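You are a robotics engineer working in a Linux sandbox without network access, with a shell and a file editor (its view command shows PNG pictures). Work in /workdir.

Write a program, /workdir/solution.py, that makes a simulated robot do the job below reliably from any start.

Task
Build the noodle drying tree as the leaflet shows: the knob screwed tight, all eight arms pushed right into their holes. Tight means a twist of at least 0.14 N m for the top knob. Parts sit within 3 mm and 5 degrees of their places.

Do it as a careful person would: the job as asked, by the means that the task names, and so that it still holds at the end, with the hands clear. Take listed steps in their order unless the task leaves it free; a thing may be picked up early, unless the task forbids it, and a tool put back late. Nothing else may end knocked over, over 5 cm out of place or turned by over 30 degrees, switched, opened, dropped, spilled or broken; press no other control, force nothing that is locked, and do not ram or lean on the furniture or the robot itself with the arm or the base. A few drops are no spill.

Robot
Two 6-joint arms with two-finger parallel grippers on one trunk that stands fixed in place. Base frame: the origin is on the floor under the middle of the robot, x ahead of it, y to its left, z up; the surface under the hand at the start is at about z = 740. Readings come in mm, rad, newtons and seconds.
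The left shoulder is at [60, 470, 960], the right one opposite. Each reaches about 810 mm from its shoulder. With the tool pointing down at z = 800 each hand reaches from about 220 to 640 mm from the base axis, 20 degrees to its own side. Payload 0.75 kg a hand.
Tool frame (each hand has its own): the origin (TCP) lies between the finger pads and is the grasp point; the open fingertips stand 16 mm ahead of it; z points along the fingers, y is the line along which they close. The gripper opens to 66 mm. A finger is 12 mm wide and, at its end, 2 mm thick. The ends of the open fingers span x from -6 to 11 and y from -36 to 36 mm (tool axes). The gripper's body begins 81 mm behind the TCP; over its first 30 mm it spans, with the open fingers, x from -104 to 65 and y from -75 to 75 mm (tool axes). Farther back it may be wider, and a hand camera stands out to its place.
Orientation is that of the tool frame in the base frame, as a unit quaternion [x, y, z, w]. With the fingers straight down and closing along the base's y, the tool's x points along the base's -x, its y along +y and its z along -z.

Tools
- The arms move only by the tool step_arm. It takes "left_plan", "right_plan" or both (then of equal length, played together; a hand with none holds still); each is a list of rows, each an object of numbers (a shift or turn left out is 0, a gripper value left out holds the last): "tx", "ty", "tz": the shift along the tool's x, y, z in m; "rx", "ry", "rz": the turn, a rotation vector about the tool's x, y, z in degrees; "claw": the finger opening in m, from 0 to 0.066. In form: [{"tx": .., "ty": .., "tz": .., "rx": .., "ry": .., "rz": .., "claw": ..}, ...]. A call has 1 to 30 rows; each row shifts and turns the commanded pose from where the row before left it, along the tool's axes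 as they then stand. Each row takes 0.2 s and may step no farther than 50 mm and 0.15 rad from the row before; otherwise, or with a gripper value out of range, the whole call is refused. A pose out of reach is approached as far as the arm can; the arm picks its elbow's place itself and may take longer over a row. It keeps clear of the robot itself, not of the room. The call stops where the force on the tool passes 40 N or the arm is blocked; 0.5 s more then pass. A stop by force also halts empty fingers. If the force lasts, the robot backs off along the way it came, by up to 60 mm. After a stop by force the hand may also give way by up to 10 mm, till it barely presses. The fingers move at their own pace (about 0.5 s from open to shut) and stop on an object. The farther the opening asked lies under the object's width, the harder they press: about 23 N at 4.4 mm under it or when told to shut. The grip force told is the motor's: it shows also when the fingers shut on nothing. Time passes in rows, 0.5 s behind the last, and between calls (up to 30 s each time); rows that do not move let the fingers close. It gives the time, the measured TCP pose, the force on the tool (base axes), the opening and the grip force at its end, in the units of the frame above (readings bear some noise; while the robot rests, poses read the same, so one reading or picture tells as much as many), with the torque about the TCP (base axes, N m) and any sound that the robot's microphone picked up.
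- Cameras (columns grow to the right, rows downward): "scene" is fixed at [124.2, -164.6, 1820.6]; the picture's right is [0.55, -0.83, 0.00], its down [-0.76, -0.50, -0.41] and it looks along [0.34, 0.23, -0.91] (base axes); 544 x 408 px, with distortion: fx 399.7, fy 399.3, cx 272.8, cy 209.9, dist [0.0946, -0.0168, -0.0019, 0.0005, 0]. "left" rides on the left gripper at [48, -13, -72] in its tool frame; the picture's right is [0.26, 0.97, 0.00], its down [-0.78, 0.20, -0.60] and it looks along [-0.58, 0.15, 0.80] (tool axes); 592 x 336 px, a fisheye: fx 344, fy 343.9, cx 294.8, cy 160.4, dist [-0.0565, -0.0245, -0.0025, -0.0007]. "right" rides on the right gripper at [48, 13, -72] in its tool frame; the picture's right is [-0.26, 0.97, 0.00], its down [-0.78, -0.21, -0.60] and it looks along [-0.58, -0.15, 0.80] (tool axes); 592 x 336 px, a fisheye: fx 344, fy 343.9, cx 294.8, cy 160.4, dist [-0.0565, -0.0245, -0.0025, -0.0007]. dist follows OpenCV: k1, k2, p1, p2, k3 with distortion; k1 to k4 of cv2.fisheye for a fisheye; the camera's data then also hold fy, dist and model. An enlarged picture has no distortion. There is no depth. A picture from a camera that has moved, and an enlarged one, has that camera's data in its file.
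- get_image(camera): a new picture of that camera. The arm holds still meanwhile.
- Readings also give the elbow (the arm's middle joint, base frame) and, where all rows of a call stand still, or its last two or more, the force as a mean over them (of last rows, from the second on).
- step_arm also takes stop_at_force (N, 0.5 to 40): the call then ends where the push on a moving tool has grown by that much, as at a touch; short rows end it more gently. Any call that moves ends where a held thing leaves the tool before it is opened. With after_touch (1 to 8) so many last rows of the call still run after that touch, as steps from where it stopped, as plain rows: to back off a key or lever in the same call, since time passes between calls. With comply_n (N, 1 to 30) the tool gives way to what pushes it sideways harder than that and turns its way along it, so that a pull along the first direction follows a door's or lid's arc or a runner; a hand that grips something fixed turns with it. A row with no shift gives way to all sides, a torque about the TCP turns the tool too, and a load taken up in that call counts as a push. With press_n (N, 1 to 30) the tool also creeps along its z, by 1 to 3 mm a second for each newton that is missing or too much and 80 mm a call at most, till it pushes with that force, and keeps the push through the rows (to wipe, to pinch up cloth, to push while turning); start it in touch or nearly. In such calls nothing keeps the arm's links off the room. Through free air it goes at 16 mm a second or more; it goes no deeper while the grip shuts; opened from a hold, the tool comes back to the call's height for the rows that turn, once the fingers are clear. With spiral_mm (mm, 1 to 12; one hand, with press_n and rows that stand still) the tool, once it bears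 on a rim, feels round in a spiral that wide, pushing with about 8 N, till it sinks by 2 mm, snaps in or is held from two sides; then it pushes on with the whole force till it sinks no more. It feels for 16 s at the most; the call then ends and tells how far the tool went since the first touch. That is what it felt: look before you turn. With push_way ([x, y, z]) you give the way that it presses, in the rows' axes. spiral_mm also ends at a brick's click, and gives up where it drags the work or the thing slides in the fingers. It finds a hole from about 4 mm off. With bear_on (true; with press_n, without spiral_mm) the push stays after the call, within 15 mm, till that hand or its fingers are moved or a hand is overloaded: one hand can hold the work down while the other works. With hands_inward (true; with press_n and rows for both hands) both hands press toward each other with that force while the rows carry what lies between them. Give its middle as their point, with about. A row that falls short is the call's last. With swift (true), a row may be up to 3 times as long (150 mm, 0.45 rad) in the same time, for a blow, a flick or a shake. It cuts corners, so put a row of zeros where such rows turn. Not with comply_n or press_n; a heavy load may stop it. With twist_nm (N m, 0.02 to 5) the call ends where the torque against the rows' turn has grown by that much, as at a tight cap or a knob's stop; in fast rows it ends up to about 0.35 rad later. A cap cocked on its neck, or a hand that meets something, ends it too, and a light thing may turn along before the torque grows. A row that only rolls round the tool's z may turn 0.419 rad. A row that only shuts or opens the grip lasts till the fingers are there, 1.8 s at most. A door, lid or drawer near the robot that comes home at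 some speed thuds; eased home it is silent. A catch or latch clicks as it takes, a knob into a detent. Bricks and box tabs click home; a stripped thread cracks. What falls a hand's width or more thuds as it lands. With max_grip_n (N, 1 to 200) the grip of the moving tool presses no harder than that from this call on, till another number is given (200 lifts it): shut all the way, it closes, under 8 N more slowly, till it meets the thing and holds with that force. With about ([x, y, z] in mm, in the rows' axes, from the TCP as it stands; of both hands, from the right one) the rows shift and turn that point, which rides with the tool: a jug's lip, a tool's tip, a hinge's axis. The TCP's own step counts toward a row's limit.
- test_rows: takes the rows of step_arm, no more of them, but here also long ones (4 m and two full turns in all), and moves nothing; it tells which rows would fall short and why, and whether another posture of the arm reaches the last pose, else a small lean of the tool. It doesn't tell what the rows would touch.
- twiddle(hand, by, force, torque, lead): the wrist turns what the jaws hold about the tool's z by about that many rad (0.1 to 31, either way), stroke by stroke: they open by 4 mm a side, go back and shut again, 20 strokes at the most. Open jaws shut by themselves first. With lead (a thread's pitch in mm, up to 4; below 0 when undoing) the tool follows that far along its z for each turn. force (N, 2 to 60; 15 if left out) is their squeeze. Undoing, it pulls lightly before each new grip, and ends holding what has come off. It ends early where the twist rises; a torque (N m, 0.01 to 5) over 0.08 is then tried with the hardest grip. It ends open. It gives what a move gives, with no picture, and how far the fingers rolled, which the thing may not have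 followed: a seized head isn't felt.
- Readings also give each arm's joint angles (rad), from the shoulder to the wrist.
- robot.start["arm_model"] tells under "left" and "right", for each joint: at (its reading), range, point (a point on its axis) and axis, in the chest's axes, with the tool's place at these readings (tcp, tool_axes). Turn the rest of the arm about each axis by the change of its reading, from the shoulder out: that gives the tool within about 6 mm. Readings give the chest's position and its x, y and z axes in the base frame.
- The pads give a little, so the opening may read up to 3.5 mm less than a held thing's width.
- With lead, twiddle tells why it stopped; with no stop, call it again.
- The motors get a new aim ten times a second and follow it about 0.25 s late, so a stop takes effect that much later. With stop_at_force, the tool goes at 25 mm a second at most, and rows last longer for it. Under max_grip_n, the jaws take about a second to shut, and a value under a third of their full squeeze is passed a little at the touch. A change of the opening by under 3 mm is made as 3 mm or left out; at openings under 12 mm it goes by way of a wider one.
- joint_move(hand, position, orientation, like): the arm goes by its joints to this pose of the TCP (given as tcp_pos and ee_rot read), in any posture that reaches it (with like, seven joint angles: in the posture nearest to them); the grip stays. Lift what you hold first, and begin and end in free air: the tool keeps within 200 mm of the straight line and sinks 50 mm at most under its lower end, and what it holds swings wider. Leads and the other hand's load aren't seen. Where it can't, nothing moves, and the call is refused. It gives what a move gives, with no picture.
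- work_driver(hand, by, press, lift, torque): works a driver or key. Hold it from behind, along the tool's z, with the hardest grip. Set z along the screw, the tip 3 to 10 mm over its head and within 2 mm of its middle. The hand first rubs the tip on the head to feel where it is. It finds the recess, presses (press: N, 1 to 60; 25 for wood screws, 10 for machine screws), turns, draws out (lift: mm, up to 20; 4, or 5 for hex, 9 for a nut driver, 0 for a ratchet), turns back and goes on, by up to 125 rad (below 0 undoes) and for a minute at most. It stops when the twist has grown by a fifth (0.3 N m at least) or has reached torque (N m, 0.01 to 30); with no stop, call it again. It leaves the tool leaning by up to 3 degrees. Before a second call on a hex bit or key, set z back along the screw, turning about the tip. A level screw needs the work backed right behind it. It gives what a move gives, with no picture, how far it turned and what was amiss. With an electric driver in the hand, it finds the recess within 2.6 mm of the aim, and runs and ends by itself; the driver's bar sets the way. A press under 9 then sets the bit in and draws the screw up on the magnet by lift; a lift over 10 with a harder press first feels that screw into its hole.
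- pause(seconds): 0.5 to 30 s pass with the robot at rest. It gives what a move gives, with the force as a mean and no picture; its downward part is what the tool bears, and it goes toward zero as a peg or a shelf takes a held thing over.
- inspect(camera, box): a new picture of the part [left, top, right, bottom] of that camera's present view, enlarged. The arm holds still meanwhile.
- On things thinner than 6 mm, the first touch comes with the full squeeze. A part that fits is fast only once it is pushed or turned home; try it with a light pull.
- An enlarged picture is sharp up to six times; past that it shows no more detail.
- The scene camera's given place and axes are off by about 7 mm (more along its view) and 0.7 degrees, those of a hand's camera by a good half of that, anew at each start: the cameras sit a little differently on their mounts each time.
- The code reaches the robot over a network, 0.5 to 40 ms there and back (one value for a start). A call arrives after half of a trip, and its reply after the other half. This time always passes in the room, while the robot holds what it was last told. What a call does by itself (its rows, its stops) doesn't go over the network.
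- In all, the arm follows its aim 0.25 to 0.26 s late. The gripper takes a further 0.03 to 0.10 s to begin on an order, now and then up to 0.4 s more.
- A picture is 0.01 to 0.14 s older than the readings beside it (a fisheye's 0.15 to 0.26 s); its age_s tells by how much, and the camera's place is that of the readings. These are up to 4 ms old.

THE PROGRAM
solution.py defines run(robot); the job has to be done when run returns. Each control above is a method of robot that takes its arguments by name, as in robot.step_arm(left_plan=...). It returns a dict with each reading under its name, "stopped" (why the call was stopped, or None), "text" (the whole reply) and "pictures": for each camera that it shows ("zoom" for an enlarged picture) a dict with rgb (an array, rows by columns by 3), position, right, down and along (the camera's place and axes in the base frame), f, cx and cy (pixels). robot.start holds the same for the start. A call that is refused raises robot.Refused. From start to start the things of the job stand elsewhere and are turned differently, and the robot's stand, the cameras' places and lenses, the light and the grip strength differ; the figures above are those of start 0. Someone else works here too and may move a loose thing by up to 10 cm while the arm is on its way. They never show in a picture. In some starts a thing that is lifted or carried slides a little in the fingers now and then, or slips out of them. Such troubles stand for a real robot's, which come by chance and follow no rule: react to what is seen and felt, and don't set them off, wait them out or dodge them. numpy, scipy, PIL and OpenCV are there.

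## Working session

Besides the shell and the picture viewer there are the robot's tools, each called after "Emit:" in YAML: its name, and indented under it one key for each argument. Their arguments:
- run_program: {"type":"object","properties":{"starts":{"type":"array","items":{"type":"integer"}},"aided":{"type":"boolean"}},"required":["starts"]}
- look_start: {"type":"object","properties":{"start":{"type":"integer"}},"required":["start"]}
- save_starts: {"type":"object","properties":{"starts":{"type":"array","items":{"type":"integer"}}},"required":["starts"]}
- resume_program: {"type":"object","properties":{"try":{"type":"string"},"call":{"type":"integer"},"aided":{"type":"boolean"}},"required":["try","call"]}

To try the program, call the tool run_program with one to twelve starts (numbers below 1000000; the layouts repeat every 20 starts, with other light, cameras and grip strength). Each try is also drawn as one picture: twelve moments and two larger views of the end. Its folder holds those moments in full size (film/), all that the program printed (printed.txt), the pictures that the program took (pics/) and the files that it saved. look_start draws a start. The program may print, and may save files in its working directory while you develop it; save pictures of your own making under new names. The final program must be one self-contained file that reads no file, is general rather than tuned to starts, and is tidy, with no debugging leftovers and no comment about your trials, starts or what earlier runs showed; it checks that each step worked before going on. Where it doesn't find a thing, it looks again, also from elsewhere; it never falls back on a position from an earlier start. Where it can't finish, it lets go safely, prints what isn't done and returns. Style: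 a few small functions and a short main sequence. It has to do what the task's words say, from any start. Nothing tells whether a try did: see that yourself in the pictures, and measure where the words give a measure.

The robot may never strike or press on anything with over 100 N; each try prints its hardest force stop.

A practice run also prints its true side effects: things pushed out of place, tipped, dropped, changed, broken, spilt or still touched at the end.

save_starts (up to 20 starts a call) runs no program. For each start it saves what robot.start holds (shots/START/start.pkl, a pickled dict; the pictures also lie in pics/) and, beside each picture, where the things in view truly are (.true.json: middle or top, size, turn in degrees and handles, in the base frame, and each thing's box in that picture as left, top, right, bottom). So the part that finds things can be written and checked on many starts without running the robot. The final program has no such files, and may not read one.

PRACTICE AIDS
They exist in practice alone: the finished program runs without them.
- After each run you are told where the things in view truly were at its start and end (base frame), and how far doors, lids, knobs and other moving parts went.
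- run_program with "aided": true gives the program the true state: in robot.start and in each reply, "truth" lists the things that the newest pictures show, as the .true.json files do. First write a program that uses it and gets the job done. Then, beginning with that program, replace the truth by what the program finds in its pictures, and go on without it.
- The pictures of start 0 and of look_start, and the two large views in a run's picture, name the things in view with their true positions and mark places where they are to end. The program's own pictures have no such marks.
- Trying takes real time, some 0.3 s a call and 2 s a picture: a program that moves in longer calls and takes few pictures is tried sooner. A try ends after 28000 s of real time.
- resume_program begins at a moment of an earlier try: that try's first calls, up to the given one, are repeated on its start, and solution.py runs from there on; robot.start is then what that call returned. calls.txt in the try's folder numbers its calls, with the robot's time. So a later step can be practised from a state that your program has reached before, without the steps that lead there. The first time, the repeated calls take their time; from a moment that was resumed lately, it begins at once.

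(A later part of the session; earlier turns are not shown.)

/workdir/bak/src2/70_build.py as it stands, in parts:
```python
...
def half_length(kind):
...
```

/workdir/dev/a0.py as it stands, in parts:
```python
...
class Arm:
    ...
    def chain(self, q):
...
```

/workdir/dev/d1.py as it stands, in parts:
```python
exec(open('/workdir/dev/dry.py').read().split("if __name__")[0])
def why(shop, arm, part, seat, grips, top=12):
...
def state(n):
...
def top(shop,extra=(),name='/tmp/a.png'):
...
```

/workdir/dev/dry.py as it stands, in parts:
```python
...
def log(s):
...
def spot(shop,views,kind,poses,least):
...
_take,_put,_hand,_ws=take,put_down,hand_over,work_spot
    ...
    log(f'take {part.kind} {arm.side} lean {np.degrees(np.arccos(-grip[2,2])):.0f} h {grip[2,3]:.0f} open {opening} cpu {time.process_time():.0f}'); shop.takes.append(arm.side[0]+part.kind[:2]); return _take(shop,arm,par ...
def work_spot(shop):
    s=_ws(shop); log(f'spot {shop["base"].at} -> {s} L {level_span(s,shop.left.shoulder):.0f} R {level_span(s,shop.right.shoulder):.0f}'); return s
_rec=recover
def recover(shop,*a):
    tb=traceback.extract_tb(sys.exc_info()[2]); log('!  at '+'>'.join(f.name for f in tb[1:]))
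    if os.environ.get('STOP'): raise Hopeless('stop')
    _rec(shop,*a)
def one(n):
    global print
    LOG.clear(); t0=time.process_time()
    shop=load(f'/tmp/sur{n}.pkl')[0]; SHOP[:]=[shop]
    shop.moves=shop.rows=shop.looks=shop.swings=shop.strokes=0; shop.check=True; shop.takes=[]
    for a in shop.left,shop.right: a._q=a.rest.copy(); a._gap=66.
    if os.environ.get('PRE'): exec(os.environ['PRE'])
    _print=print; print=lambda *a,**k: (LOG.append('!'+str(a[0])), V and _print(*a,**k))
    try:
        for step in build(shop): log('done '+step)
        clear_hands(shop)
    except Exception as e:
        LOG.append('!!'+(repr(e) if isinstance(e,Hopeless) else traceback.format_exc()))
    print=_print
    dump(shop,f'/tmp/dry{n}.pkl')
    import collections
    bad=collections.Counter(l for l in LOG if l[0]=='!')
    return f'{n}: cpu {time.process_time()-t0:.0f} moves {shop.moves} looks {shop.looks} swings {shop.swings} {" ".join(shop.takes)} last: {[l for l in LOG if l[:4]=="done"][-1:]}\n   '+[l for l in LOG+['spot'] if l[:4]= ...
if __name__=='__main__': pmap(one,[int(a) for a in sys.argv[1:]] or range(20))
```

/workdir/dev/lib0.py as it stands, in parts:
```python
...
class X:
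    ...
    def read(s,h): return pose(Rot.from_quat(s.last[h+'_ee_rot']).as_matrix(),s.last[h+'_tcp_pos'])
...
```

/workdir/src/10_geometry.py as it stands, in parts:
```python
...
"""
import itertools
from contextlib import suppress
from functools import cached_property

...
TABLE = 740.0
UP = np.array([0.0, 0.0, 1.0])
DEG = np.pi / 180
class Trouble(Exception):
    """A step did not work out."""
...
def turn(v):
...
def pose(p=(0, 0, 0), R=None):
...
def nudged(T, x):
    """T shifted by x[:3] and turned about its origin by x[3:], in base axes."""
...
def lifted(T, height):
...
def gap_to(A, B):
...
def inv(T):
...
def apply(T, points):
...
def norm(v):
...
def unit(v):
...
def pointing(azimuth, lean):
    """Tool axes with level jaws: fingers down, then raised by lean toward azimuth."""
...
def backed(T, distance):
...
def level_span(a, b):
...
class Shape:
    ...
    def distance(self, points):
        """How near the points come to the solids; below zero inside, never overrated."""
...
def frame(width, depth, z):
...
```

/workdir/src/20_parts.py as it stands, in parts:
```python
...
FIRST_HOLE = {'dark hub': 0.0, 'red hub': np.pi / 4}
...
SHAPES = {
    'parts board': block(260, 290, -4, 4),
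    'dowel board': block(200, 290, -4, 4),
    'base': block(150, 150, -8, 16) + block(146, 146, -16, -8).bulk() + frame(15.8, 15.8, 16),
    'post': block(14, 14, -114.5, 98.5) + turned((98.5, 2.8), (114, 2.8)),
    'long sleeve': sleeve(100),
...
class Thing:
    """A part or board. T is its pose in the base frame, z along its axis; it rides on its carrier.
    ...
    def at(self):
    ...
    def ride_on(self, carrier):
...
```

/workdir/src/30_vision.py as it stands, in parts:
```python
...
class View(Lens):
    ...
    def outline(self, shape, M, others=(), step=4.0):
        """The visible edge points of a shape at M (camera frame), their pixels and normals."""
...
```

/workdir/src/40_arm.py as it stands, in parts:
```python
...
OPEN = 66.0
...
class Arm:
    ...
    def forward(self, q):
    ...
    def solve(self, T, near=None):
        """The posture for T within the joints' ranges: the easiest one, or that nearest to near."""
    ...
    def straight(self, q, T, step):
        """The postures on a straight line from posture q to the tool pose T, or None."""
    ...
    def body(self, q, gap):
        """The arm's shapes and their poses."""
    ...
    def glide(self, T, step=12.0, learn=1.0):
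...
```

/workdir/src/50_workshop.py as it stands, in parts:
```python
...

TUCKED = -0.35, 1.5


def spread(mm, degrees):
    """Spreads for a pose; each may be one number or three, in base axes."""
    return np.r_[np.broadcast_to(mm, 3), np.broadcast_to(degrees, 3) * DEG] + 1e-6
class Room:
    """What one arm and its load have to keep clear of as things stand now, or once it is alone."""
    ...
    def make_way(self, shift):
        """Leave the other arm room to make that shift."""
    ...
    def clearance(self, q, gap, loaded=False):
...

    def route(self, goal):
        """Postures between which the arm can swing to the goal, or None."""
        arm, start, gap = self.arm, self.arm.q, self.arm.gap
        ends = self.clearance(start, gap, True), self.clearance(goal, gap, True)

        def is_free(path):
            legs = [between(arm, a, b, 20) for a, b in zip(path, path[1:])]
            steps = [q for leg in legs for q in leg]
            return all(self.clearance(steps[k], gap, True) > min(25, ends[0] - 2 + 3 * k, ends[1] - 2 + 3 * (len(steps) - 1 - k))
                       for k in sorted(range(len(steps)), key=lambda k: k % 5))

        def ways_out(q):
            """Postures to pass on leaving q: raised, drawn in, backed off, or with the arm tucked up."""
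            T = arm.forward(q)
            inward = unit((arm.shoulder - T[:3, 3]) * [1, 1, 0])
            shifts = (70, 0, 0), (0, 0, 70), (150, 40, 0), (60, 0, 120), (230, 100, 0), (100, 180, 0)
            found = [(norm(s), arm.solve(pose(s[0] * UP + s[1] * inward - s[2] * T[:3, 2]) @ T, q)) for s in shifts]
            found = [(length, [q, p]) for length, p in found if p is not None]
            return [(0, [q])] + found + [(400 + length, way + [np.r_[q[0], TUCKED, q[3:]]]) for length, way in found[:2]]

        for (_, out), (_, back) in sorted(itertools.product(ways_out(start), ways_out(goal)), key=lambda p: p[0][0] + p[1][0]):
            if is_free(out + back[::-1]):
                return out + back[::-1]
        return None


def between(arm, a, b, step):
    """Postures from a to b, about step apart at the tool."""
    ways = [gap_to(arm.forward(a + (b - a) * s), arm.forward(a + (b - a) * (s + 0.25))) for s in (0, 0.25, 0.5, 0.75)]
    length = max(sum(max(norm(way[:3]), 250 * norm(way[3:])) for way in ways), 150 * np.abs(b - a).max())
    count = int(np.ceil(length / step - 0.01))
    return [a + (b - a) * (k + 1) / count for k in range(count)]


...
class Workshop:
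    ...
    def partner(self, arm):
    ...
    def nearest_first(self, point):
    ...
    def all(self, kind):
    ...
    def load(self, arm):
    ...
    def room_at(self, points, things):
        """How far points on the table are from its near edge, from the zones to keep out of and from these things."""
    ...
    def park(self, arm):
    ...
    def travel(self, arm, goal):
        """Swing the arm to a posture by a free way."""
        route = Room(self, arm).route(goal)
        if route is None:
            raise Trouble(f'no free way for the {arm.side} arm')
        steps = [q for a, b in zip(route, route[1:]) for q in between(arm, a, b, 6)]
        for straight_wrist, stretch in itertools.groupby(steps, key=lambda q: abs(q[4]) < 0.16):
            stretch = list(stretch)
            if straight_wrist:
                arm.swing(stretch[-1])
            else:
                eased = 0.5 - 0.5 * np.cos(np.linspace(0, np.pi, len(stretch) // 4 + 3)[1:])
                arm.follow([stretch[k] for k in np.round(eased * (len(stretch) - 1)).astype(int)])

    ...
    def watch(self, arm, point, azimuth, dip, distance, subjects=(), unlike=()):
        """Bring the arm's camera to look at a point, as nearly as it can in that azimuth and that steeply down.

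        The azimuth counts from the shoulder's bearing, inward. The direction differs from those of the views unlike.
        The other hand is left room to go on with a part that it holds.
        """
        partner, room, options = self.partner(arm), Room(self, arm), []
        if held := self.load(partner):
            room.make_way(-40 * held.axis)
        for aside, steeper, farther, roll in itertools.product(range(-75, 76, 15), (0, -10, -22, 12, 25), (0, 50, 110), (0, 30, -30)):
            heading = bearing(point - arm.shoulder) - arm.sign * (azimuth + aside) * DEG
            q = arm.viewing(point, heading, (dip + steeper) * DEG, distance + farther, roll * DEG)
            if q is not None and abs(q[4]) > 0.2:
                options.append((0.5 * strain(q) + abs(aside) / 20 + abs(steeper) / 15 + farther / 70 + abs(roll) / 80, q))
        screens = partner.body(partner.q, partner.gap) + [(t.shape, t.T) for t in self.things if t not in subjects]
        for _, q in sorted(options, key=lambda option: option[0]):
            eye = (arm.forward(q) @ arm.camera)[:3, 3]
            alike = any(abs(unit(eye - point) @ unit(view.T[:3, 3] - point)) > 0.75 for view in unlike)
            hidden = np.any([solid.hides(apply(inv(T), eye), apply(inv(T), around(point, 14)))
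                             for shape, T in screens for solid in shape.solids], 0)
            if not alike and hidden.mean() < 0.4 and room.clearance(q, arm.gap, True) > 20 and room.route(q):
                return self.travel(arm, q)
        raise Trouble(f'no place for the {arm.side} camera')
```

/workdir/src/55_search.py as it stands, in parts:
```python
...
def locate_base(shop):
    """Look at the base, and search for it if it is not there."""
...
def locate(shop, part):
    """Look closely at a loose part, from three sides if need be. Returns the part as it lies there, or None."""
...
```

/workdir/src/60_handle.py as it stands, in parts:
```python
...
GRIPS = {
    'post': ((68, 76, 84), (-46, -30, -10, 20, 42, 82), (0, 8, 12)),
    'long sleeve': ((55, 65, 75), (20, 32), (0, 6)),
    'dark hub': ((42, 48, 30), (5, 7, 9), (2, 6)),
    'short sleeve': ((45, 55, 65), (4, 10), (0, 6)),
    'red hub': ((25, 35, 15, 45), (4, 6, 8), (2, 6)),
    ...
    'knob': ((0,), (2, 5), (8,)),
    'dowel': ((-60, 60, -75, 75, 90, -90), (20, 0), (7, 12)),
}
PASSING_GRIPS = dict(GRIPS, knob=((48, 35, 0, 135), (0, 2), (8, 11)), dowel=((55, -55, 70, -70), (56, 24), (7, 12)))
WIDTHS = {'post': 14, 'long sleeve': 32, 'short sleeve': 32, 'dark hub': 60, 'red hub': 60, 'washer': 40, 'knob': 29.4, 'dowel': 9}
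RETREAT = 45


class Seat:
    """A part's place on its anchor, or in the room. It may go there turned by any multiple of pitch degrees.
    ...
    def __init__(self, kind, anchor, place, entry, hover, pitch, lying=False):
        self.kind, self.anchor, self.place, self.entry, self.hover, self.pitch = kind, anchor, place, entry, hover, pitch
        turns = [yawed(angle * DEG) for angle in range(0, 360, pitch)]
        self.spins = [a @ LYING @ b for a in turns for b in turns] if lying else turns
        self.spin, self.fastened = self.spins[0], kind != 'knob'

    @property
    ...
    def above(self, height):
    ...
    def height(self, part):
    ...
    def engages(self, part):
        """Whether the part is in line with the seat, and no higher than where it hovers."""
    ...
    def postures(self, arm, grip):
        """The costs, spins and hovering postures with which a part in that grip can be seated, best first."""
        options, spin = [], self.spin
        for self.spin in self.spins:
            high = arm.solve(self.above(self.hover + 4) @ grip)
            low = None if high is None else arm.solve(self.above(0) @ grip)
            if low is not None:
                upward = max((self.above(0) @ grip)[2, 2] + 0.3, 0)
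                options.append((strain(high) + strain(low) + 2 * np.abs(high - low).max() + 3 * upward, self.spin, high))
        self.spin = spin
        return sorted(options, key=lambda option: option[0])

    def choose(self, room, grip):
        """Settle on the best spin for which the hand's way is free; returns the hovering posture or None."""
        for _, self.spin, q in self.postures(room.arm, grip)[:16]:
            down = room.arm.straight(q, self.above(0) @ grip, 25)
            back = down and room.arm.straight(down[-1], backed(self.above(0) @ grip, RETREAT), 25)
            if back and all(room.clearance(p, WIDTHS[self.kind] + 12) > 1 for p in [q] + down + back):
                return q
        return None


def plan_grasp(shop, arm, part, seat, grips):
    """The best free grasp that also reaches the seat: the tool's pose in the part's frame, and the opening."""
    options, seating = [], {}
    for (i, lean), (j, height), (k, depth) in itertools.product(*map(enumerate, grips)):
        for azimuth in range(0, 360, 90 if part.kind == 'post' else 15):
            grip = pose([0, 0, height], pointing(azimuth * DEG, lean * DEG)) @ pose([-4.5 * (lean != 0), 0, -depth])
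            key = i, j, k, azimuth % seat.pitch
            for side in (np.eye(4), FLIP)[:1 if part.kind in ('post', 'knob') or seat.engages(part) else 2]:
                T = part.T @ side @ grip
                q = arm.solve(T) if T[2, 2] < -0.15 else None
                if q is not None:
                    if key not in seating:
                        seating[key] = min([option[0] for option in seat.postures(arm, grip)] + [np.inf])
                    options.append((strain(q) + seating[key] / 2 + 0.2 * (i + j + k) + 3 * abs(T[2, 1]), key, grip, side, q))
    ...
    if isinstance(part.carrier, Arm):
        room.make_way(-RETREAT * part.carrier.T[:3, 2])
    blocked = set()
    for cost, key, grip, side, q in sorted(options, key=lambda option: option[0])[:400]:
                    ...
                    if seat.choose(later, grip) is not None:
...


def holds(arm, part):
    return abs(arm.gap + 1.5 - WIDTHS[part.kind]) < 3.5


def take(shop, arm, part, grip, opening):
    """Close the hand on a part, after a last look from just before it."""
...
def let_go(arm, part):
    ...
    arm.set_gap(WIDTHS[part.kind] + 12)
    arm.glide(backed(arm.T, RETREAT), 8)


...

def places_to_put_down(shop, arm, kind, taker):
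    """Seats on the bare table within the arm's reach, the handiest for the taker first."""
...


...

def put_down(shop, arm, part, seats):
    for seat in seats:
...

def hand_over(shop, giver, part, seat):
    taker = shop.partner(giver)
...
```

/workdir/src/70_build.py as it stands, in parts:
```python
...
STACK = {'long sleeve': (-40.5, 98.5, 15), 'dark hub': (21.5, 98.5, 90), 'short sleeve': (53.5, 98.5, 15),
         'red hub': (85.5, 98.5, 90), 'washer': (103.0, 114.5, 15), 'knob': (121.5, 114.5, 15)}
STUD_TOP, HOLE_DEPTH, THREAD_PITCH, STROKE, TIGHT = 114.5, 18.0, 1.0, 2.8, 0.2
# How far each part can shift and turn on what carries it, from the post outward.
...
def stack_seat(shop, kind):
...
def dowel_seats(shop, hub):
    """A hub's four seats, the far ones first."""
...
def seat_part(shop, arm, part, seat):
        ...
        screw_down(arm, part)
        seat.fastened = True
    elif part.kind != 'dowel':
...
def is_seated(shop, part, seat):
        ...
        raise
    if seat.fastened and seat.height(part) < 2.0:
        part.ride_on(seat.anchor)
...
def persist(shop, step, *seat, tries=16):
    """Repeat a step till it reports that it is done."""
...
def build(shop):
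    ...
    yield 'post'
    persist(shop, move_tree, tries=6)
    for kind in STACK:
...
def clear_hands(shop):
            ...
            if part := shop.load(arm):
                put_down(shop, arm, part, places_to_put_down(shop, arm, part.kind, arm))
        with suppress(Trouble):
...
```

View /tmp/a.png

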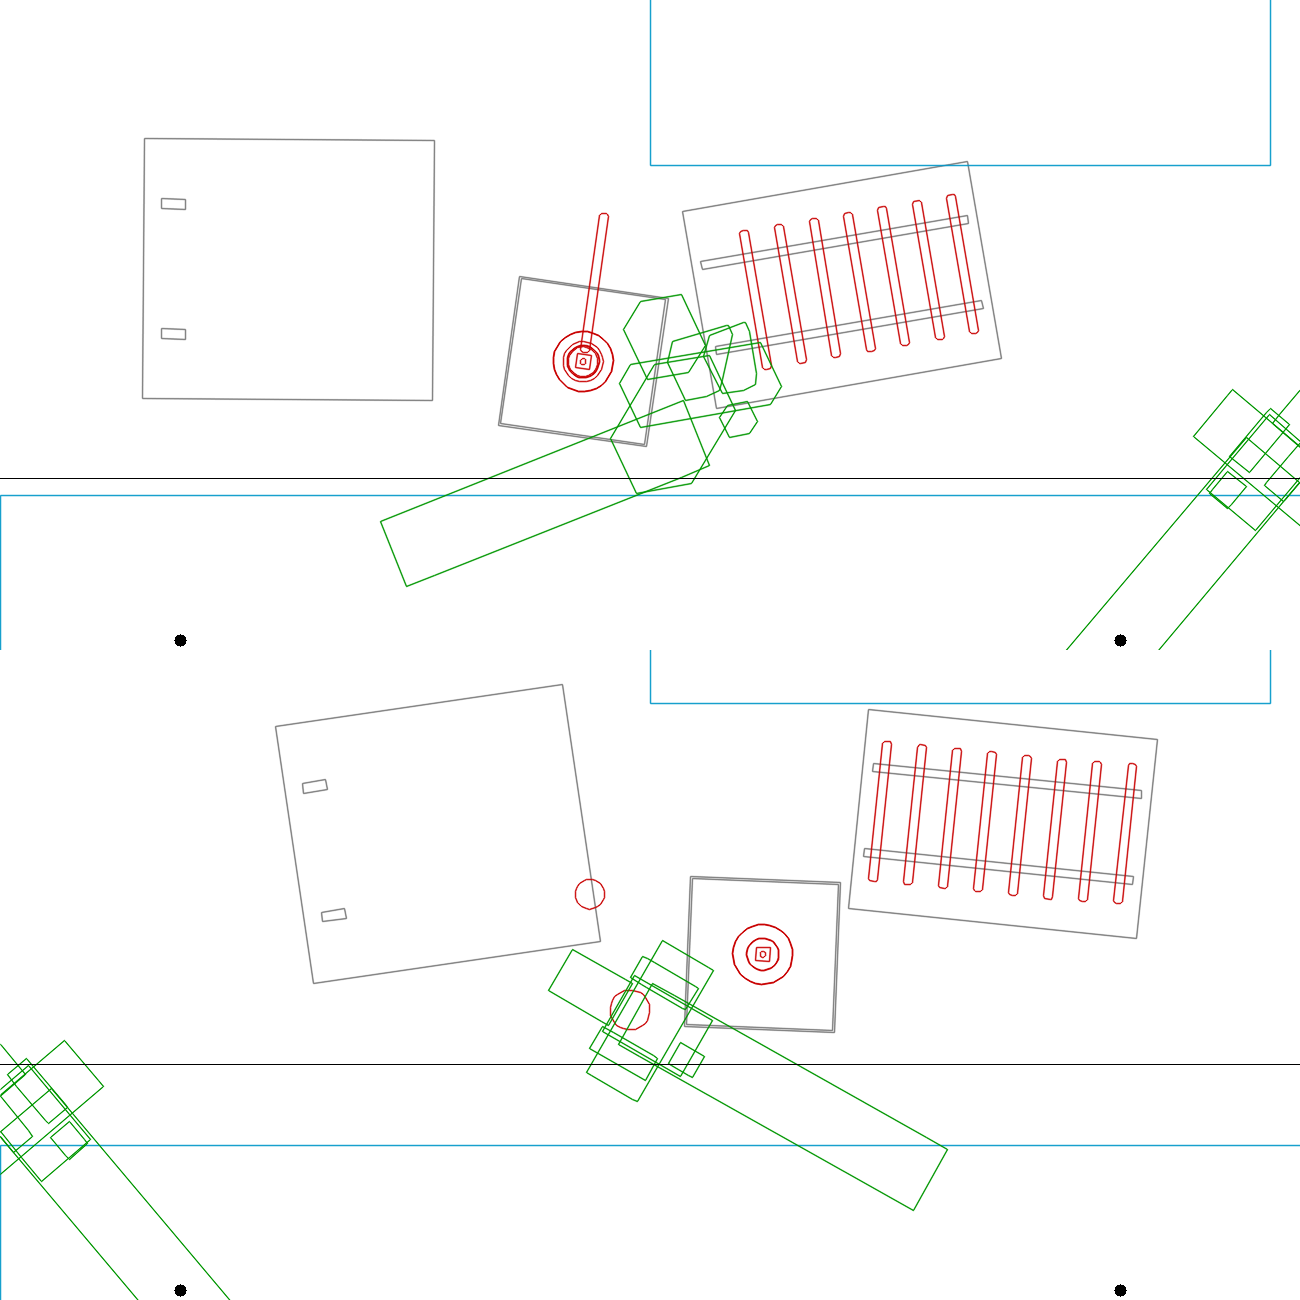

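```bash
cd /workdir && python3 - <<'EOF'
p='/workdir/src/50_workshop.py'
s=open(p).read()
old=s[s.index("    def route(self, goal):"):s.index("def between")]
new='''    def ways_out(self, q):
        """Postures to pass on leaving q: raised, drawn in, backed off, to the side, or with the arm tucked up."""
        T = self.arm.forward(q)
        inward = unit((self.arm.shoulder - T[:3, 3]) * [1, 1, 0])
        ways = np.array([UP, inward, -T[:3, 2], np.cross(UP, inward)])
        found = [self.arm.solve(pose(shift @ ways) @ T, q) for shift in WAYS_OUT]
        found = [p for p in found if p is not None]
        return found + [np.r_[q[0] + swing, TUCKED, q[3:]] for swing in (0, -0.4, 0.4)]

    def route(self, goal):
        """Postures between which the arm can swing to the goal, by the shortest free way; or None."""
        arm, gap = self.arm, self.arm.gap
        nodes = [goal, arm.q, *self.ways_out(goal), *self.ways_out(arm.q)]
        room = [self.clearance(q, gap, True) for q in nodes]

        def is_free(a, b):
            steps = between(arm, nodes[a], nodes[b], 20)
            return all(self.clearance(steps[k], gap, True) > min(25, room[a] - 2 + 3 * k, room[b] - 2 + 3 * (len(steps) - 1 - k))
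                       for k in sorted(range(len(steps)), key=lambda k: k % 5))

        ways, left = [(0, 0, [0])], {1} | {k for k in range(len(nodes)) if room[k] > 20} | {0}
        while ways:
            _, length, way = heapq.heappop(ways)
            if way[-1] in left and (len(way) == 1 or is_free(*way[-2:])):
                if way[-1] == 1:
                    return [nodes[k] for k in way[::-1]]
                left.remove(way[-1])
                for k in left:
                    further = length + 0.3 + norm(nodes[k] - nodes[way[-1]])
                    heapq.heappush(ways, (further + norm(nodes[k] - nodes[1]), further, way + [k]))
        return None


'''
s=s.replace(old,new)
s=s.replace("TUCKED = -0.35, 1.5\n","""TUCKED = -0.35, 1.5
# Shifts of the tool: up, toward the shoulder, back along the fingers and to the side.
WAYS_OUT = np.array([(70, 0, 0, 0), (0, 0, 70, 0), (150, 40, 0, 0), (60, 0, 120, 0), (230, 100, 0, 0), (100, 180, 0, 0),
                     (50, 20, 0, 120), (50, 20, 0, -120), (200, 150, 0, 130), (200, 150, 0, -130)])
""")
s=s.replace("{1} | {k for k in range(len(nodes)) if room[k] > 20} | {0}","{k for k in range(len(nodes)) if k < 2 or room[k] > 20}")
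open(p,'w').write(s)
p='/workdir/src/10_geometry.py'
s=open(p).read()
s=s.replace("import itertools\n","import heapq\nimport itertools\n")
open(p,'w').write(s)

p='/workdir/src/60_handle.py'
s=open(p).read()
s=s.replace("RETREAT = 45\n","RETREAT = dict.fromkeys(WIDTHS, 45) | {'knob': 24}\n")
s=s.replace("backed(self.above(0) @ grip, RETREAT)","backed(self.above(0) @ grip, RETREAT[self.kind])")
s=s.replace("arm.glide(backed(arm.T, RETREAT), 8)","arm.glide(backed(arm.T, RETREAT[part.kind]), 8)")
s=s.replace("room.make_way(-RETREAT * part","room.make_way(-RETREAT[part.kind] * part")
s=s.replace("        self.spin, self.fastened = self.spins[0], kind != 'knob'\n","        self.spin, self.screwed, self.tight = self.spins[0], kind == 'knob' and anchor is not None, False\n")
s=s.replace("        for self.spin in self.spins:\n            high","        for self.spin in [] if self.screwed and grip[2, 2] > -0.95 else self.spins:\n            high")
old=s[s.index("    blocked = set()"):s.index("def holds")]
new='''    blocked, routes = set(), 5
    for cost, key, grip, side, q in sorted(options, key=lambda option: option[0])[:400]:
        for opening in np.minimum(WIDTHS[part.kind] + np.array([16, 9]), OPEN):
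            if cost < np.inf and routes and key not in blocked and room.clearance(q, opening) > 1.5:
                path = arm.straight(q, backed(part.T @ side @ grip, 55), 14)
                if not path or any(room.clearance(p, opening) < 3 for p in path):
                    continue
                if seat.choose(later, grip) is None:
                    blocked.add(key)
                elif room.route(path[-1], opening):
                    part.T = part.T @ side
                    return grip, opening
                else:
                    routes -= 1
                break
    return None


'''
s=s.replace(old,new)
open(p,'w').write(s)
p='/workdir/src/50_workshop.py'
s=open(p).read()
s=s.replace("    def route(self, goal):","    def route(self, goal, gap):").replace("        arm, gap = self.arm, self.arm.gap\n        nodes","        arm = self.arm\n        nodes")
s=s.replace("Room(self, arm).route(goal)","Room(self, arm).route(goal, arm.gap)").replace("room.route(q):","room.route(q, arm.gap):")
open(p,'w').write(s)
p='/workdir/src/70_build.py'
s=open(p).read()
s=s.replace("seat.fastened = True","seat.tight = True").replace("if seat.fastened and seat.height(part) < 2.0:","if seat.tight == seat.screwed and seat.height(part) < 2.0:")
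s=s.replace("18.0, 1.0, 2.8, 0.2","18.0, 1.0, 2.6, 0.2")
open(p,'w').write(s)
EOF
cat > /tmp/a.py <<'EOF'
exec(open('/workdir/dev/d1.py').read())
ims=[]
for n,hub,k in (0,'red hub',0),(6,'dark hub',2):
    shop=state(n); shop.check=False
    seats=[s for h in FIRST_HOLE for s in dowel_seats(shop,h)]
    seat=[s for s in seats if not any(s.engages(t) for t in shop.all('dowel'))][0]; print(n,'seat',ps(seat.T))
    part=shop.load(shop.right); print(ps(part.T), 'giver',ps(shop.right.T))
    why(shop,shop.left,part,seat,GRIPS['dowel'],5)
    for arm in shop.left,shop.right:
        for lean in -60,60,-75,75,90,-90,105,-105,120,-120:
            grip = pose([0, 0, 20], pointing(0, lean * DEG)) @ pose([-4.5, 0, -7])
            print(arm.side,lean,len(seat.postures(arm,grip)),seat.choose(Room(shop,arm,[part],True),grip) is not None,end=' | ')
        print()
    ims.append(top(shop,shop.right.body(shop.right.q,9)))
cv2.imwrite('/tmp/a.png',np.vstack([i[150:] for i in ims]))
EOF
python3 /tmp/a.py
```

```text
0 seat [493.33 139.38 942.92] z[ 0.85  0.53 -0.  ] yaw -102.4
[ 393.55    0.   1080.  ] z[-0. -1.  0.] yaw -0.0 giver [ 389.5   -22.17 1087.03] z[ 0.47  0.34 -0.81] yaw -79.7
left dowel [ 393.55    0.   1080.  ] options 528 reachable 162
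   lean 60 h 20 d 7 az 15 flip 1 clear -1.4 path -1.8 seatings 7 [30.0, 30.0, 27.3, 14.2]
   lean 60 h 20 d 12 az 15 flip 1 clear -1.4 path -1.9 seatings 7 [30.0, 30.0, 30.0, 14.2]
   lean 60 h 20 d 7 az 315 flip 1 clear -5.2 path -5.2 seatings 7 [30.0, 30.0, 27.3, 14.2]
   lean 60 h 20 d 12 az 315 flip 1 clear -5.2 path -5.2 seatings 7 [30.0, 30.0, 30.0, 14.2]
   lean 60 h 20 d 12 az 30 flip 1 clear -5.9 path -5.9 seatings 7 [30.0, 30.0, 30.0, 14.2]
left -60 7 True | left 60 7 True | left -75 9 True | left 75 9 True | left 90 10 True | left -90 10 True | left 105 9 True | left -105 9 True | left 120 12 True | left -120 12 False | 
right -60 0 False | right 60 0 False | right -75 0 False | right 75 0 False | right 90 0 False | right -90 0 False | right 105 0 False | right -105 0 False | right 120 0 False | right -120 0 False | 
6 seat [376.01 193.68 878.89] z[-0.29  0.96  0.  ] yaw 152.3
[ 369.71   -0.   1080.  ] z[-0. -1.  0.] yaw 0.0 giver [ 365.66  -22.17 1087.03] z[ 0.47  0.34 -0.81] yaw -79.7
left dowel [ 369.71   -0.   1080.  ] options 528 reachable 178
   lean 60 h 20 d 7 az 15 flip 1 clear -1.4 path -1.8 seatings 15 [30.0, 30.0, 25.0, 30.0]
   lean 60 h 20 d 12 az 15 flip 1 clear -1.4 path -1.9 seatings 15 [30.0, 30.0, 21.3, 30.0]
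   lean 60 h 20 d 12 az 315 flip 1 clear -5.2 path -5.2 seatings 15 [30.0, 30.0, 21.3, 30.0]
   lean 60 h 20 d 7 az 315 flip 1 clear -5.2 path -5.2 seatings 15 [30.0, 30.0, 25.0, 30.0]
   lean 60 h 20 d 7 az 330 flip 1 clear -5.9 path -5.9 seatings 15 [30.0, 30.0, 25.0, 30.0]
left -60 15 True | left 60 15 True | left -75 13 True | left 75 13 True | left 90 12 True | left -90 12 True | left 105 11 True | left -105 11 True | left 120 10 True | left -120 10 False | 
right -60 0 False | right 60 0 False | right -75 0 False | right 75 0 False | right 90 0 False | right -90 0 False | right 105 0 False | right -105 0 False | right 120 0 False | right -120 0 False | 
```

```bash
cd /workdir && python3 - <<'EOF'
p='/workdir/src/60_handle.py'
s=open(p).read()
s=s.replace("dowel=((55, -55, 70, -70), (56, 24), (7, 12)))","dowel=((55, -55, 70, -70, 85, -85), (57,), (7, 11, 13.5)))")
s=s.replace("'dowel': ((-60, 60, -75, 75, 90, -90), (20, 0), (7, 12)),","'dowel': ((-60, 60, -75, 75, 90, -90), (20, 0, 35), (7, 11, 13.5)),")
old=s[s.index("def places_to_put_down"):s.index("def put_down")]
new='''def places_to_put_down(shop, arm, kind, taker, avoid=()):
    """Seats on the bare table within the arm's reach, the handiest for the taker first."""
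    points = np.array([(x, y, TABLE) for x in range(260, 700, 30) for y in range(-500, 560, 30)])
    standing = [thing for thing in shop.things if not isinstance(thing.carrier, Arm)]
    room = shop.room_at(points, [*standing, *avoid]) - SHAPES[kind].solids[0].radius
    cost = np.maximum(level_span(points, taker.shoulder), 480) - 2 * np.minimum(room, 30)
    best = [points[k] for k in np.argsort(cost) if room[k] > 12 and level_span(points[k], arm.shoulder) < 680][:24:2]
    upright = [Seat(kind, None, pose(point + half_length(kind) * UP), 0, 25, 15) for point in best]
    lying = [Seat(kind, None, pose(point + WIDTHS[kind] / 2 * UP), 0, 25, 45, lying=True) for point in best]
    return lying if kind in ('post', 'dowel') else upright + lying * (kind == 'knob')


def meeting_places(shop, giver):
    """Seats in the air over the tree, where a dowel lies across between the arms."""
    across = turn([-giver.sign * np.pi / 2, 0, 0])
    return [Seat('dowel', None, pose([shop['post'].at[0] + x, 0, z], across), 0, 0, 15) for x, z in ((110, 1030), (40, 1060), (-30, 1080))]


def stopovers(shop, arm, seat):
    """Where an arm can leave a part that it cannot bring to its seat, so that it can be taken on from there."""
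    if seat.kind == 'dowel':
        yield from meeting_places(shop, arm)
        return
    taker = shop.nearest_first(seat.T[:3, 3])[0]
    for place in places_to_put_down(shop, arm, seat.kind, taker):
        if place.lying or plan_grasp(shop, taker, Thing(seat.kind, place.T), seat, GRIPS[seat.kind]):
            yield place


def pick(shop, part, ways, lift=50):
    """Take a part in the first of the ways (arm, seat, grips) that is open. Returns the arm."""
    for arm, seat, grips in ways:
        if grasp := plan_grasp(shop, arm, part, seat, grips):
            shop.park(shop.partner(arm))
            take(shop, arm, part, *grasp)
            if lift:
                arm.glide(lifted(arm.T, lift))
            return arm
    raise Trouble(f'no hand can take the {part.kind}')


def fetch(shop, part, seat):
    """Take a part so that it can go to its seat, or else so that it can be passed on."""
    arms = shop.nearest_first(part.at)
    direct = ((arm, seat, GRIPS[part.kind]) for arm in arms)
    passing = ((arm, stop, PASSING_GRIPS[part.kind]) for arm in arms for stop in stopovers(shop, arm, seat))
    pick(shop, part, itertools.chain(direct, passing), 0 if seat.engages(part) else 50)


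'''
s=s.replace(old,new)
s=s.replace("        self.kind, self.anchor, self.place, self.entry, self.hover, self.pitch = kind, anchor, place, entry, hover, pitch\n",
"        self.kind, self.anchor, self.place, self.lying = kind, anchor, place, lying\n        self.entry, self.hover, self.pitch = entry, hover, pitch\n")
s=s.replace("def hand_over(",'''def set_aside(shop, part, avoid=()):
    """Put a part down on the bare table, clear of the things to avoid."""
    def places(arm):
        return places_to_put_down(shop, arm, part.kind, arm, avoid)

    if not isinstance(part.carrier, Arm):
        pick(shop, part, ((arm, place, PASSING_GRIPS[part.kind]) for arm in shop.nearest_first(part.at) for place in places(arm)))
    put_down(shop, part.carrier, part, places(part.carrier))


def hand_over(''')
open(p,'w').write(s)
p='/workdir/src/70_build.py'
s=open(p).read()
old=s[s.index("def work_spot"):s.index("def recover")]
new='''def work_spot(shop):
    """Where the base should stand for a hand to reach down on the knob, and the parts that are in its way there."""
    base, boards = shop['base'], [thing for thing in shop.things if 'board' in thing.kind]
    parts = [thing for thing in shop.things if thing.kind in STACK]
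    shifts = np.array([(0, 0, 0)] + [(x, y, 0) for x in range(-280, 100, 10) for y in range(-280, 281, 10)])
    rim = apply(base.T, frame(150, 150, 0).outline(UP, 15)[0])
    left, right = (level_span(base.at + shifts, arm.shoulder) for arm in (shop.left, shop.right))
    reach = np.minimum(left, right + 20)
    cost = reach.clip(490) + 3 * (reach - 525).clip(0) + 0.3 * np.maximum(left, right) + 3 * (335 - base.at[0] - shifts[:, 0]).clip(0)
    cost += 30 - shop.room_at(rim + shifts[:, None], parts).min(1).clip(0, 30)
    free, best = shop.room_at(rim + shifts[:, None], boards).min(1), (cost[0] - 20, shifts[0], [])
    for k in np.argsort(cost):
        way = rim + np.linspace(0, shifts[k], 15)[:, None]
        if cost[k] < best[0] and free[k] > 8 and shop.room_at(way, boards).min() > min(free[0] - 1, 8):
            blocking = [part for part in parts if part.shape.distance(apply(inv(part.T), way[1:].reshape(-1, 3) * [1, 1, 0] + part.at * UP)) < 6]
            best = min(best, (cost[k] + 50 * len(blocking), shifts[k], blocking), key=lambda option: option[0])
    return best[1:]


def move_tree(shop):
    """Take the next step toward having the base at the work spot. Returns whether it stands there."""
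    locate_base(shop)
    base, post, (shift, blocking) = shop['base'], shop['post'], work_spot(shop)
    if part := shop.load(shop.left) or shop.load(shop.right) or (blocking and locate(shop, blocking[0])):
        set_aside(shop, part, [Thing('base', pose(share * shift) @ base.T) for share in (0.5, 1)])
    elif shift.any() and not blocking:
        goal = Seat('post', None, pose(shift) @ post.T, 0, 0, 360)
        drag(shop, pick(shop, post, ((arm, goal, DRAGGING_GRIPS) for arm in shop.nearest_first(goal.T[:3, 3])), 0), shift)
    return not shift.any()


def drag(shop, arm, shift):
    """Drag the base by the post. The arm gives under the load, so a second pull makes up for what is missing."""
    base, post, start, level = shop['base'], shop['post'], arm.T, np.array([1, 1, 0, 0, 0, 0])
    goal = pose(shift) @ start
    post.ride_on(base)
    try:
        arm.glide(goal, 6, 0)
        arm.glide(nudged(goal, gap_to(arm.T, goal) * level), 3, 0)
    finally:
        base.T = nudged(base.T, gap_to(start, arm.T) * level)
        let_go(arm, post)


'''
s=s.replace(old,new)
s=s.replace('''                put_down(shop, arm, part, places_to_put_down(shop, arm, part.kind, arm))''','''                set_aside(shop, part)''')
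s=s.replace("persist(shop, move_tree, tries=6)","persist(shop, move_tree)")
open(p,'w').write(s)
p='/workdir/src/60_handle.py'
s=open(p).read()
s=s.replace("WIDTHS = {","DRAGGING_GRIPS = (68, 62, 76), (-46, -38), (0, 8)\nWIDTHS = {")
open(p,'w').write(s)
p='/workdir/dev/dry.py'
s=open(p).read()
s=s.replace('''s=_ws(shop); log(f'spot {shop["base"].at} -> {s} L {level_span(s,shop.left.shoulder):.0f} R {level_span(s,shop.right.shoulder):.0f}'); return s''',
'''r=_ws(shop); s=r[0]+shop['base'].at; log(f'spot {shop["base"].at} -> {s} L {level_span(s,shop.left.shoulder):.0f} R {level_span(s,shop.right.shoulder):.0f} {[t.kind for t in r[1]]}'); return r''')
open(p,'w').write(s)
EOF
STOP=1 timeout 570 python3 dev/dry.py
```

```text
0: cpu 55 moves 390 looks 137 swings 12 lpo lpo llo lda lsh lre lwa lkn rdo rdo ldo rdo rdo rdo ldo rdo rdo rdo last: ['done last check of the arms']
   spot [563.55  56.31 755.92] -> [423.55  96.31 755.92] L 521 R 673 []
1: cpu 63 moves 422 looks 143 swings 22 lpo lkn lpo llo lda lsh lre lwa lkn rdo ldo rdo rdo ldo rdo rdo rdo ldo rdo rdo last: ['done last check of the arms']
   spot [557.31 122.4  755.86] -> [397.31 122.4  755.86] L 484 R 682 ['knob']
2: cpu 51 moves 288 looks 87 swings 8 lpo rpo llo lda lsh lre lwa lkn lkn lkn lkn lkn lkn lkn lkn last: ['done washer']
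   spot [470.81 -38.35 756.34] -> [350.81 -58.35 756.34] L 603 R 504 []
   1x !!Hopeless('it did not work out in many tries')
3: cpu 59 moves 387 looks 136 swings 16 lpo lpo llo lda lsh lre lwa lkn rdo ldo rdo rdo rdo ldo rdo rdo rdo last: ['done last check of the arms']
   spot [438.38  76.81 756.  ] -> [338.38  66.81 756.  ] L 490 R 605 []
4: cpu 59 moves 399 looks 138 swings 14 lpo lpo llo lda lsh lre lwa lkn rdo ldo rdo rdo ldo rdo rdo rdo ldo rdo rdo last: ['done last check of the arms']
   spot [479.42  85.37 755.95] -> [349.42  75.37 755.95] L 489 R 617 []
5: cpu 55 moves 393 looks 139 swings 16 lpo rpo llo lda lsh lre lwa lkn rkn rdo rdo rdo rdo rdo rdo rdo rdo last: ['done last check of the arms']
   spot [491.06 -71.56 755.97] -> [391.06 -91.56 755.97] L 652 R 503 []
6: cpu 58 moves 397 looks 137 swings 18 lpo lpo llo lda lsh lre lwa lkn ldo rdo rdo ldo rdo rdo rdo ldo rdo rdo last: ['done last check of the arms']
   spot [509.71  65.18 755.89] -> [399.71 115.18 755.89] L 491 R 677 []
7: cpu 60 moves 288 looks 87 swings 8 lpo rpo llo lda lsh lre lwa lkn lkn lkn lkn lkn lkn lkn lkn last: ['done washer']
   spot [579.3   -8.3  755.59] -> [399.3  -38.3  755.59] L 611 R 549 []
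   1x !!Hopeless('it did not work out in many tries')
8: cpu 27 moves 171 looks 54 swings 6 lpo rpo llo lda lsh lre lwa rwa last: ['done red hub']
   spot [495.72 -92.82 755.99] -> [ 395.72 -112.82  755.99] L 673 R 490 []
   1x !Trying again: no free way for the right arm.
   1x !  at mount>seat_part>carry>travel
   1x !!Hopeless('stop')
9: cpu 58 moves 384 looks 136 swings 14 lpo lpo llo lda lsh lre lwa lkn rdo rdo rdo rdo rdo rdo ldo rdo rdo last: ['done last check of the arms']
   spot [480.02  17.22 755.81] -> [340.02  27.22 755.81] L 524 R 571 []
10: cpu 58 moves 396 looks 137 swings 18 lpo lpo llo lda lsh lre lwa lkn rdo ldo rdo rdo rdo rdo rdo ldo rdo rdo last: ['done last check of the arms']
   spot [450.81  21.6  756.23] -> [360.81  71.6  756.23] L 499 R 620 []
11: cpu 60 moves 393 looks 137 swings 16 lpo lpo llo lda lsh lre lwa lkn rdo rdo rdo ldo rdo rdo rdo ldo rdo rdo last: ['done last check of the arms']
   spot [458.15   2.25 756.05] -> [338.15  32.25 756.05] L 519 R 574 []
12: cpu 56 moves 401 looks 138 swings 18 lpo lpo llo lda lsh lre lwa lkn rdo ldo rdo rdo ldo rdo rdo rdo ldo rdo rdo last: ['done last check of the arms']
   spot [589.58  33.93 756.18] -> [379.58  53.93 756.18] L 525 R 614 []
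13: cpu 60 moves 395 looks 137 swings 18 lpo lpo llo lda lsh lre lwa lkn rdo rdo rdo ldo rdo rdo rdo ldo rdo rdo last: ['done last check of the arms']
   spot [499.79  36.1  756.18] -> [369.79  56.1  756.18] L 517 R 611 []
14: cpu 58 moves 389 looks 137 swings 12 lpo lpo llo lda lsh lre lwa lkn rdo rdo ldo rdo rdo rdo ldo rdo rdo rdo last: ['done last check of the arms']
   spot [508.81  19.71 755.76] -> [378.81  79.71 755.76] L 504 R 635 []
15: cpu 83 moves 378 looks 135 swings 12 lpo lpo llo lda lsh lre lwa lkn rdo ldo rdo rdo rdo rdo rdo rdo last: ['done last check of the arms']
   spot [426.08  32.76 755.86] -> [356.08  42.76 755.86] L 520 R 592 []
16: cpu 86 moves 416 looks 142 swings 18 lpo lpo llo lda lsh lre lwa lkn lkn rdo rdo ldo rdo rdo rdo ldo rdo rdo ldo rdo last: ['done last check of the arms']
   spot [501.33  38.27 755.77] -> [391.33  58.27 755.77] L 528 R 624 []
17: cpu 43 moves 143 looks 46 swings 10 lpo lpo llo lda lsh lre last: ['done red hub']
   spot [517.64  74.41 755.73] -> [417.64  94.41 755.73] L 519 R 668 []
   1x !Trying again: no hand can take the washer.
   1x !  at mount>fetch>pick
   1x !!Hopeless('stop')
18: cpu 50 moves 387 looks 136 swings 16 lpo lpo llo lda lsh lre lwa lkn rdo rdo ldo rdo rdo rdo rdo rdo rdo last: ['done last check of the arms']
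   spot [480.78  32.28 755.73] -> [380.78  52.28 755.73] L 527 R 613 []
```

```bash
cd /workdir && python3 - <<'EOF'
p='/workdir/src/50_workshop.py'
s=open(p).read()
s=s.replace("        room = [self.clearance(q, gap, True) for q in nodes]\n","        room = cache(lambda k: self.clearance(nodes[k], gap, True))\n")
s=s.replace("            return all(self.clearance(steps[k], gap, True) > min(25, room[a] - 2 + 3 * k, room[b] - 2 + 3 * (len(steps) - 1 - k))\n                       for k in sorted(range(len(steps)), key=lambda k: k % 5))",
"            return (b == 1 or room(b) > 20) and all(\n                self.clearance(steps[k], gap, True) > min(25, room(a) - 2 + 3 * k, room(b) - 2 + 3 * (len(steps) - 1 - k))\n                for k in sorted(range(len(steps)), key=lambda k: k % 5))")
s=s.replace("{k for k in range(len(nodes)) if k < 2 or room[k] > 20}","set(range(len(nodes)))")
open(p,'w').write(s)
p='/workdir/src/10_geometry.py'
s=open(p).read()
s=s.replace("from functools import cached_property","from functools import cache, cached_property")
open(p,'w').write(s)
EOF
cat > /tmp/a.py <<'EOF'
exec(open('/workdir/dev/d1.py').read())
ims=[]
for n in 2,7,8:
    shop=state(n); shop.check=False
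    ims.append(top(shop,shop.right.body(shop.right.q,9))[150:,200:1100])
    if n!=8:
        seat=stack_seat(shop,'knob'); print(ps(shop['knob'].T))
        why(shop,shop.right,Thing('knob',pose(shop['knob'].at*[1,1,0]+754.5*UP)),seat,GRIPS['knob'],3)
shop=load('/tmp/sur7.pkl')[0]; ims.append(top(shop)[150:,200:1100])
cv2.imwrite('/tmp/a.png',np.vstack([np.hstack(ims[:2]),np.hstack(ims[2:])]))
EOF
python3 /tmp/a.py
```

```text
[350.   70.  753.2] z[0.71 0.71 0.  ] yaw 135.0
right knob [350.   70.  754.5] options 48 reachable 0
[320.   40.  753.2] z[-0.  1.  0.] yaw 0.0
right knob [320.   40.  754.5] options 48 reachable 46
   lean 0 h 2 d 8 az 0 flip 0 clear 4.7 path 4.7 seatings 0 []
   lean 0 h 5 d 8 az 180 flip 0 clear 4.7 path 4.7 seatings 0 []
   lean 0 h 5 d 8 az 0 flip 0 clear 4.7 path 4.7 seatings 0 []
```

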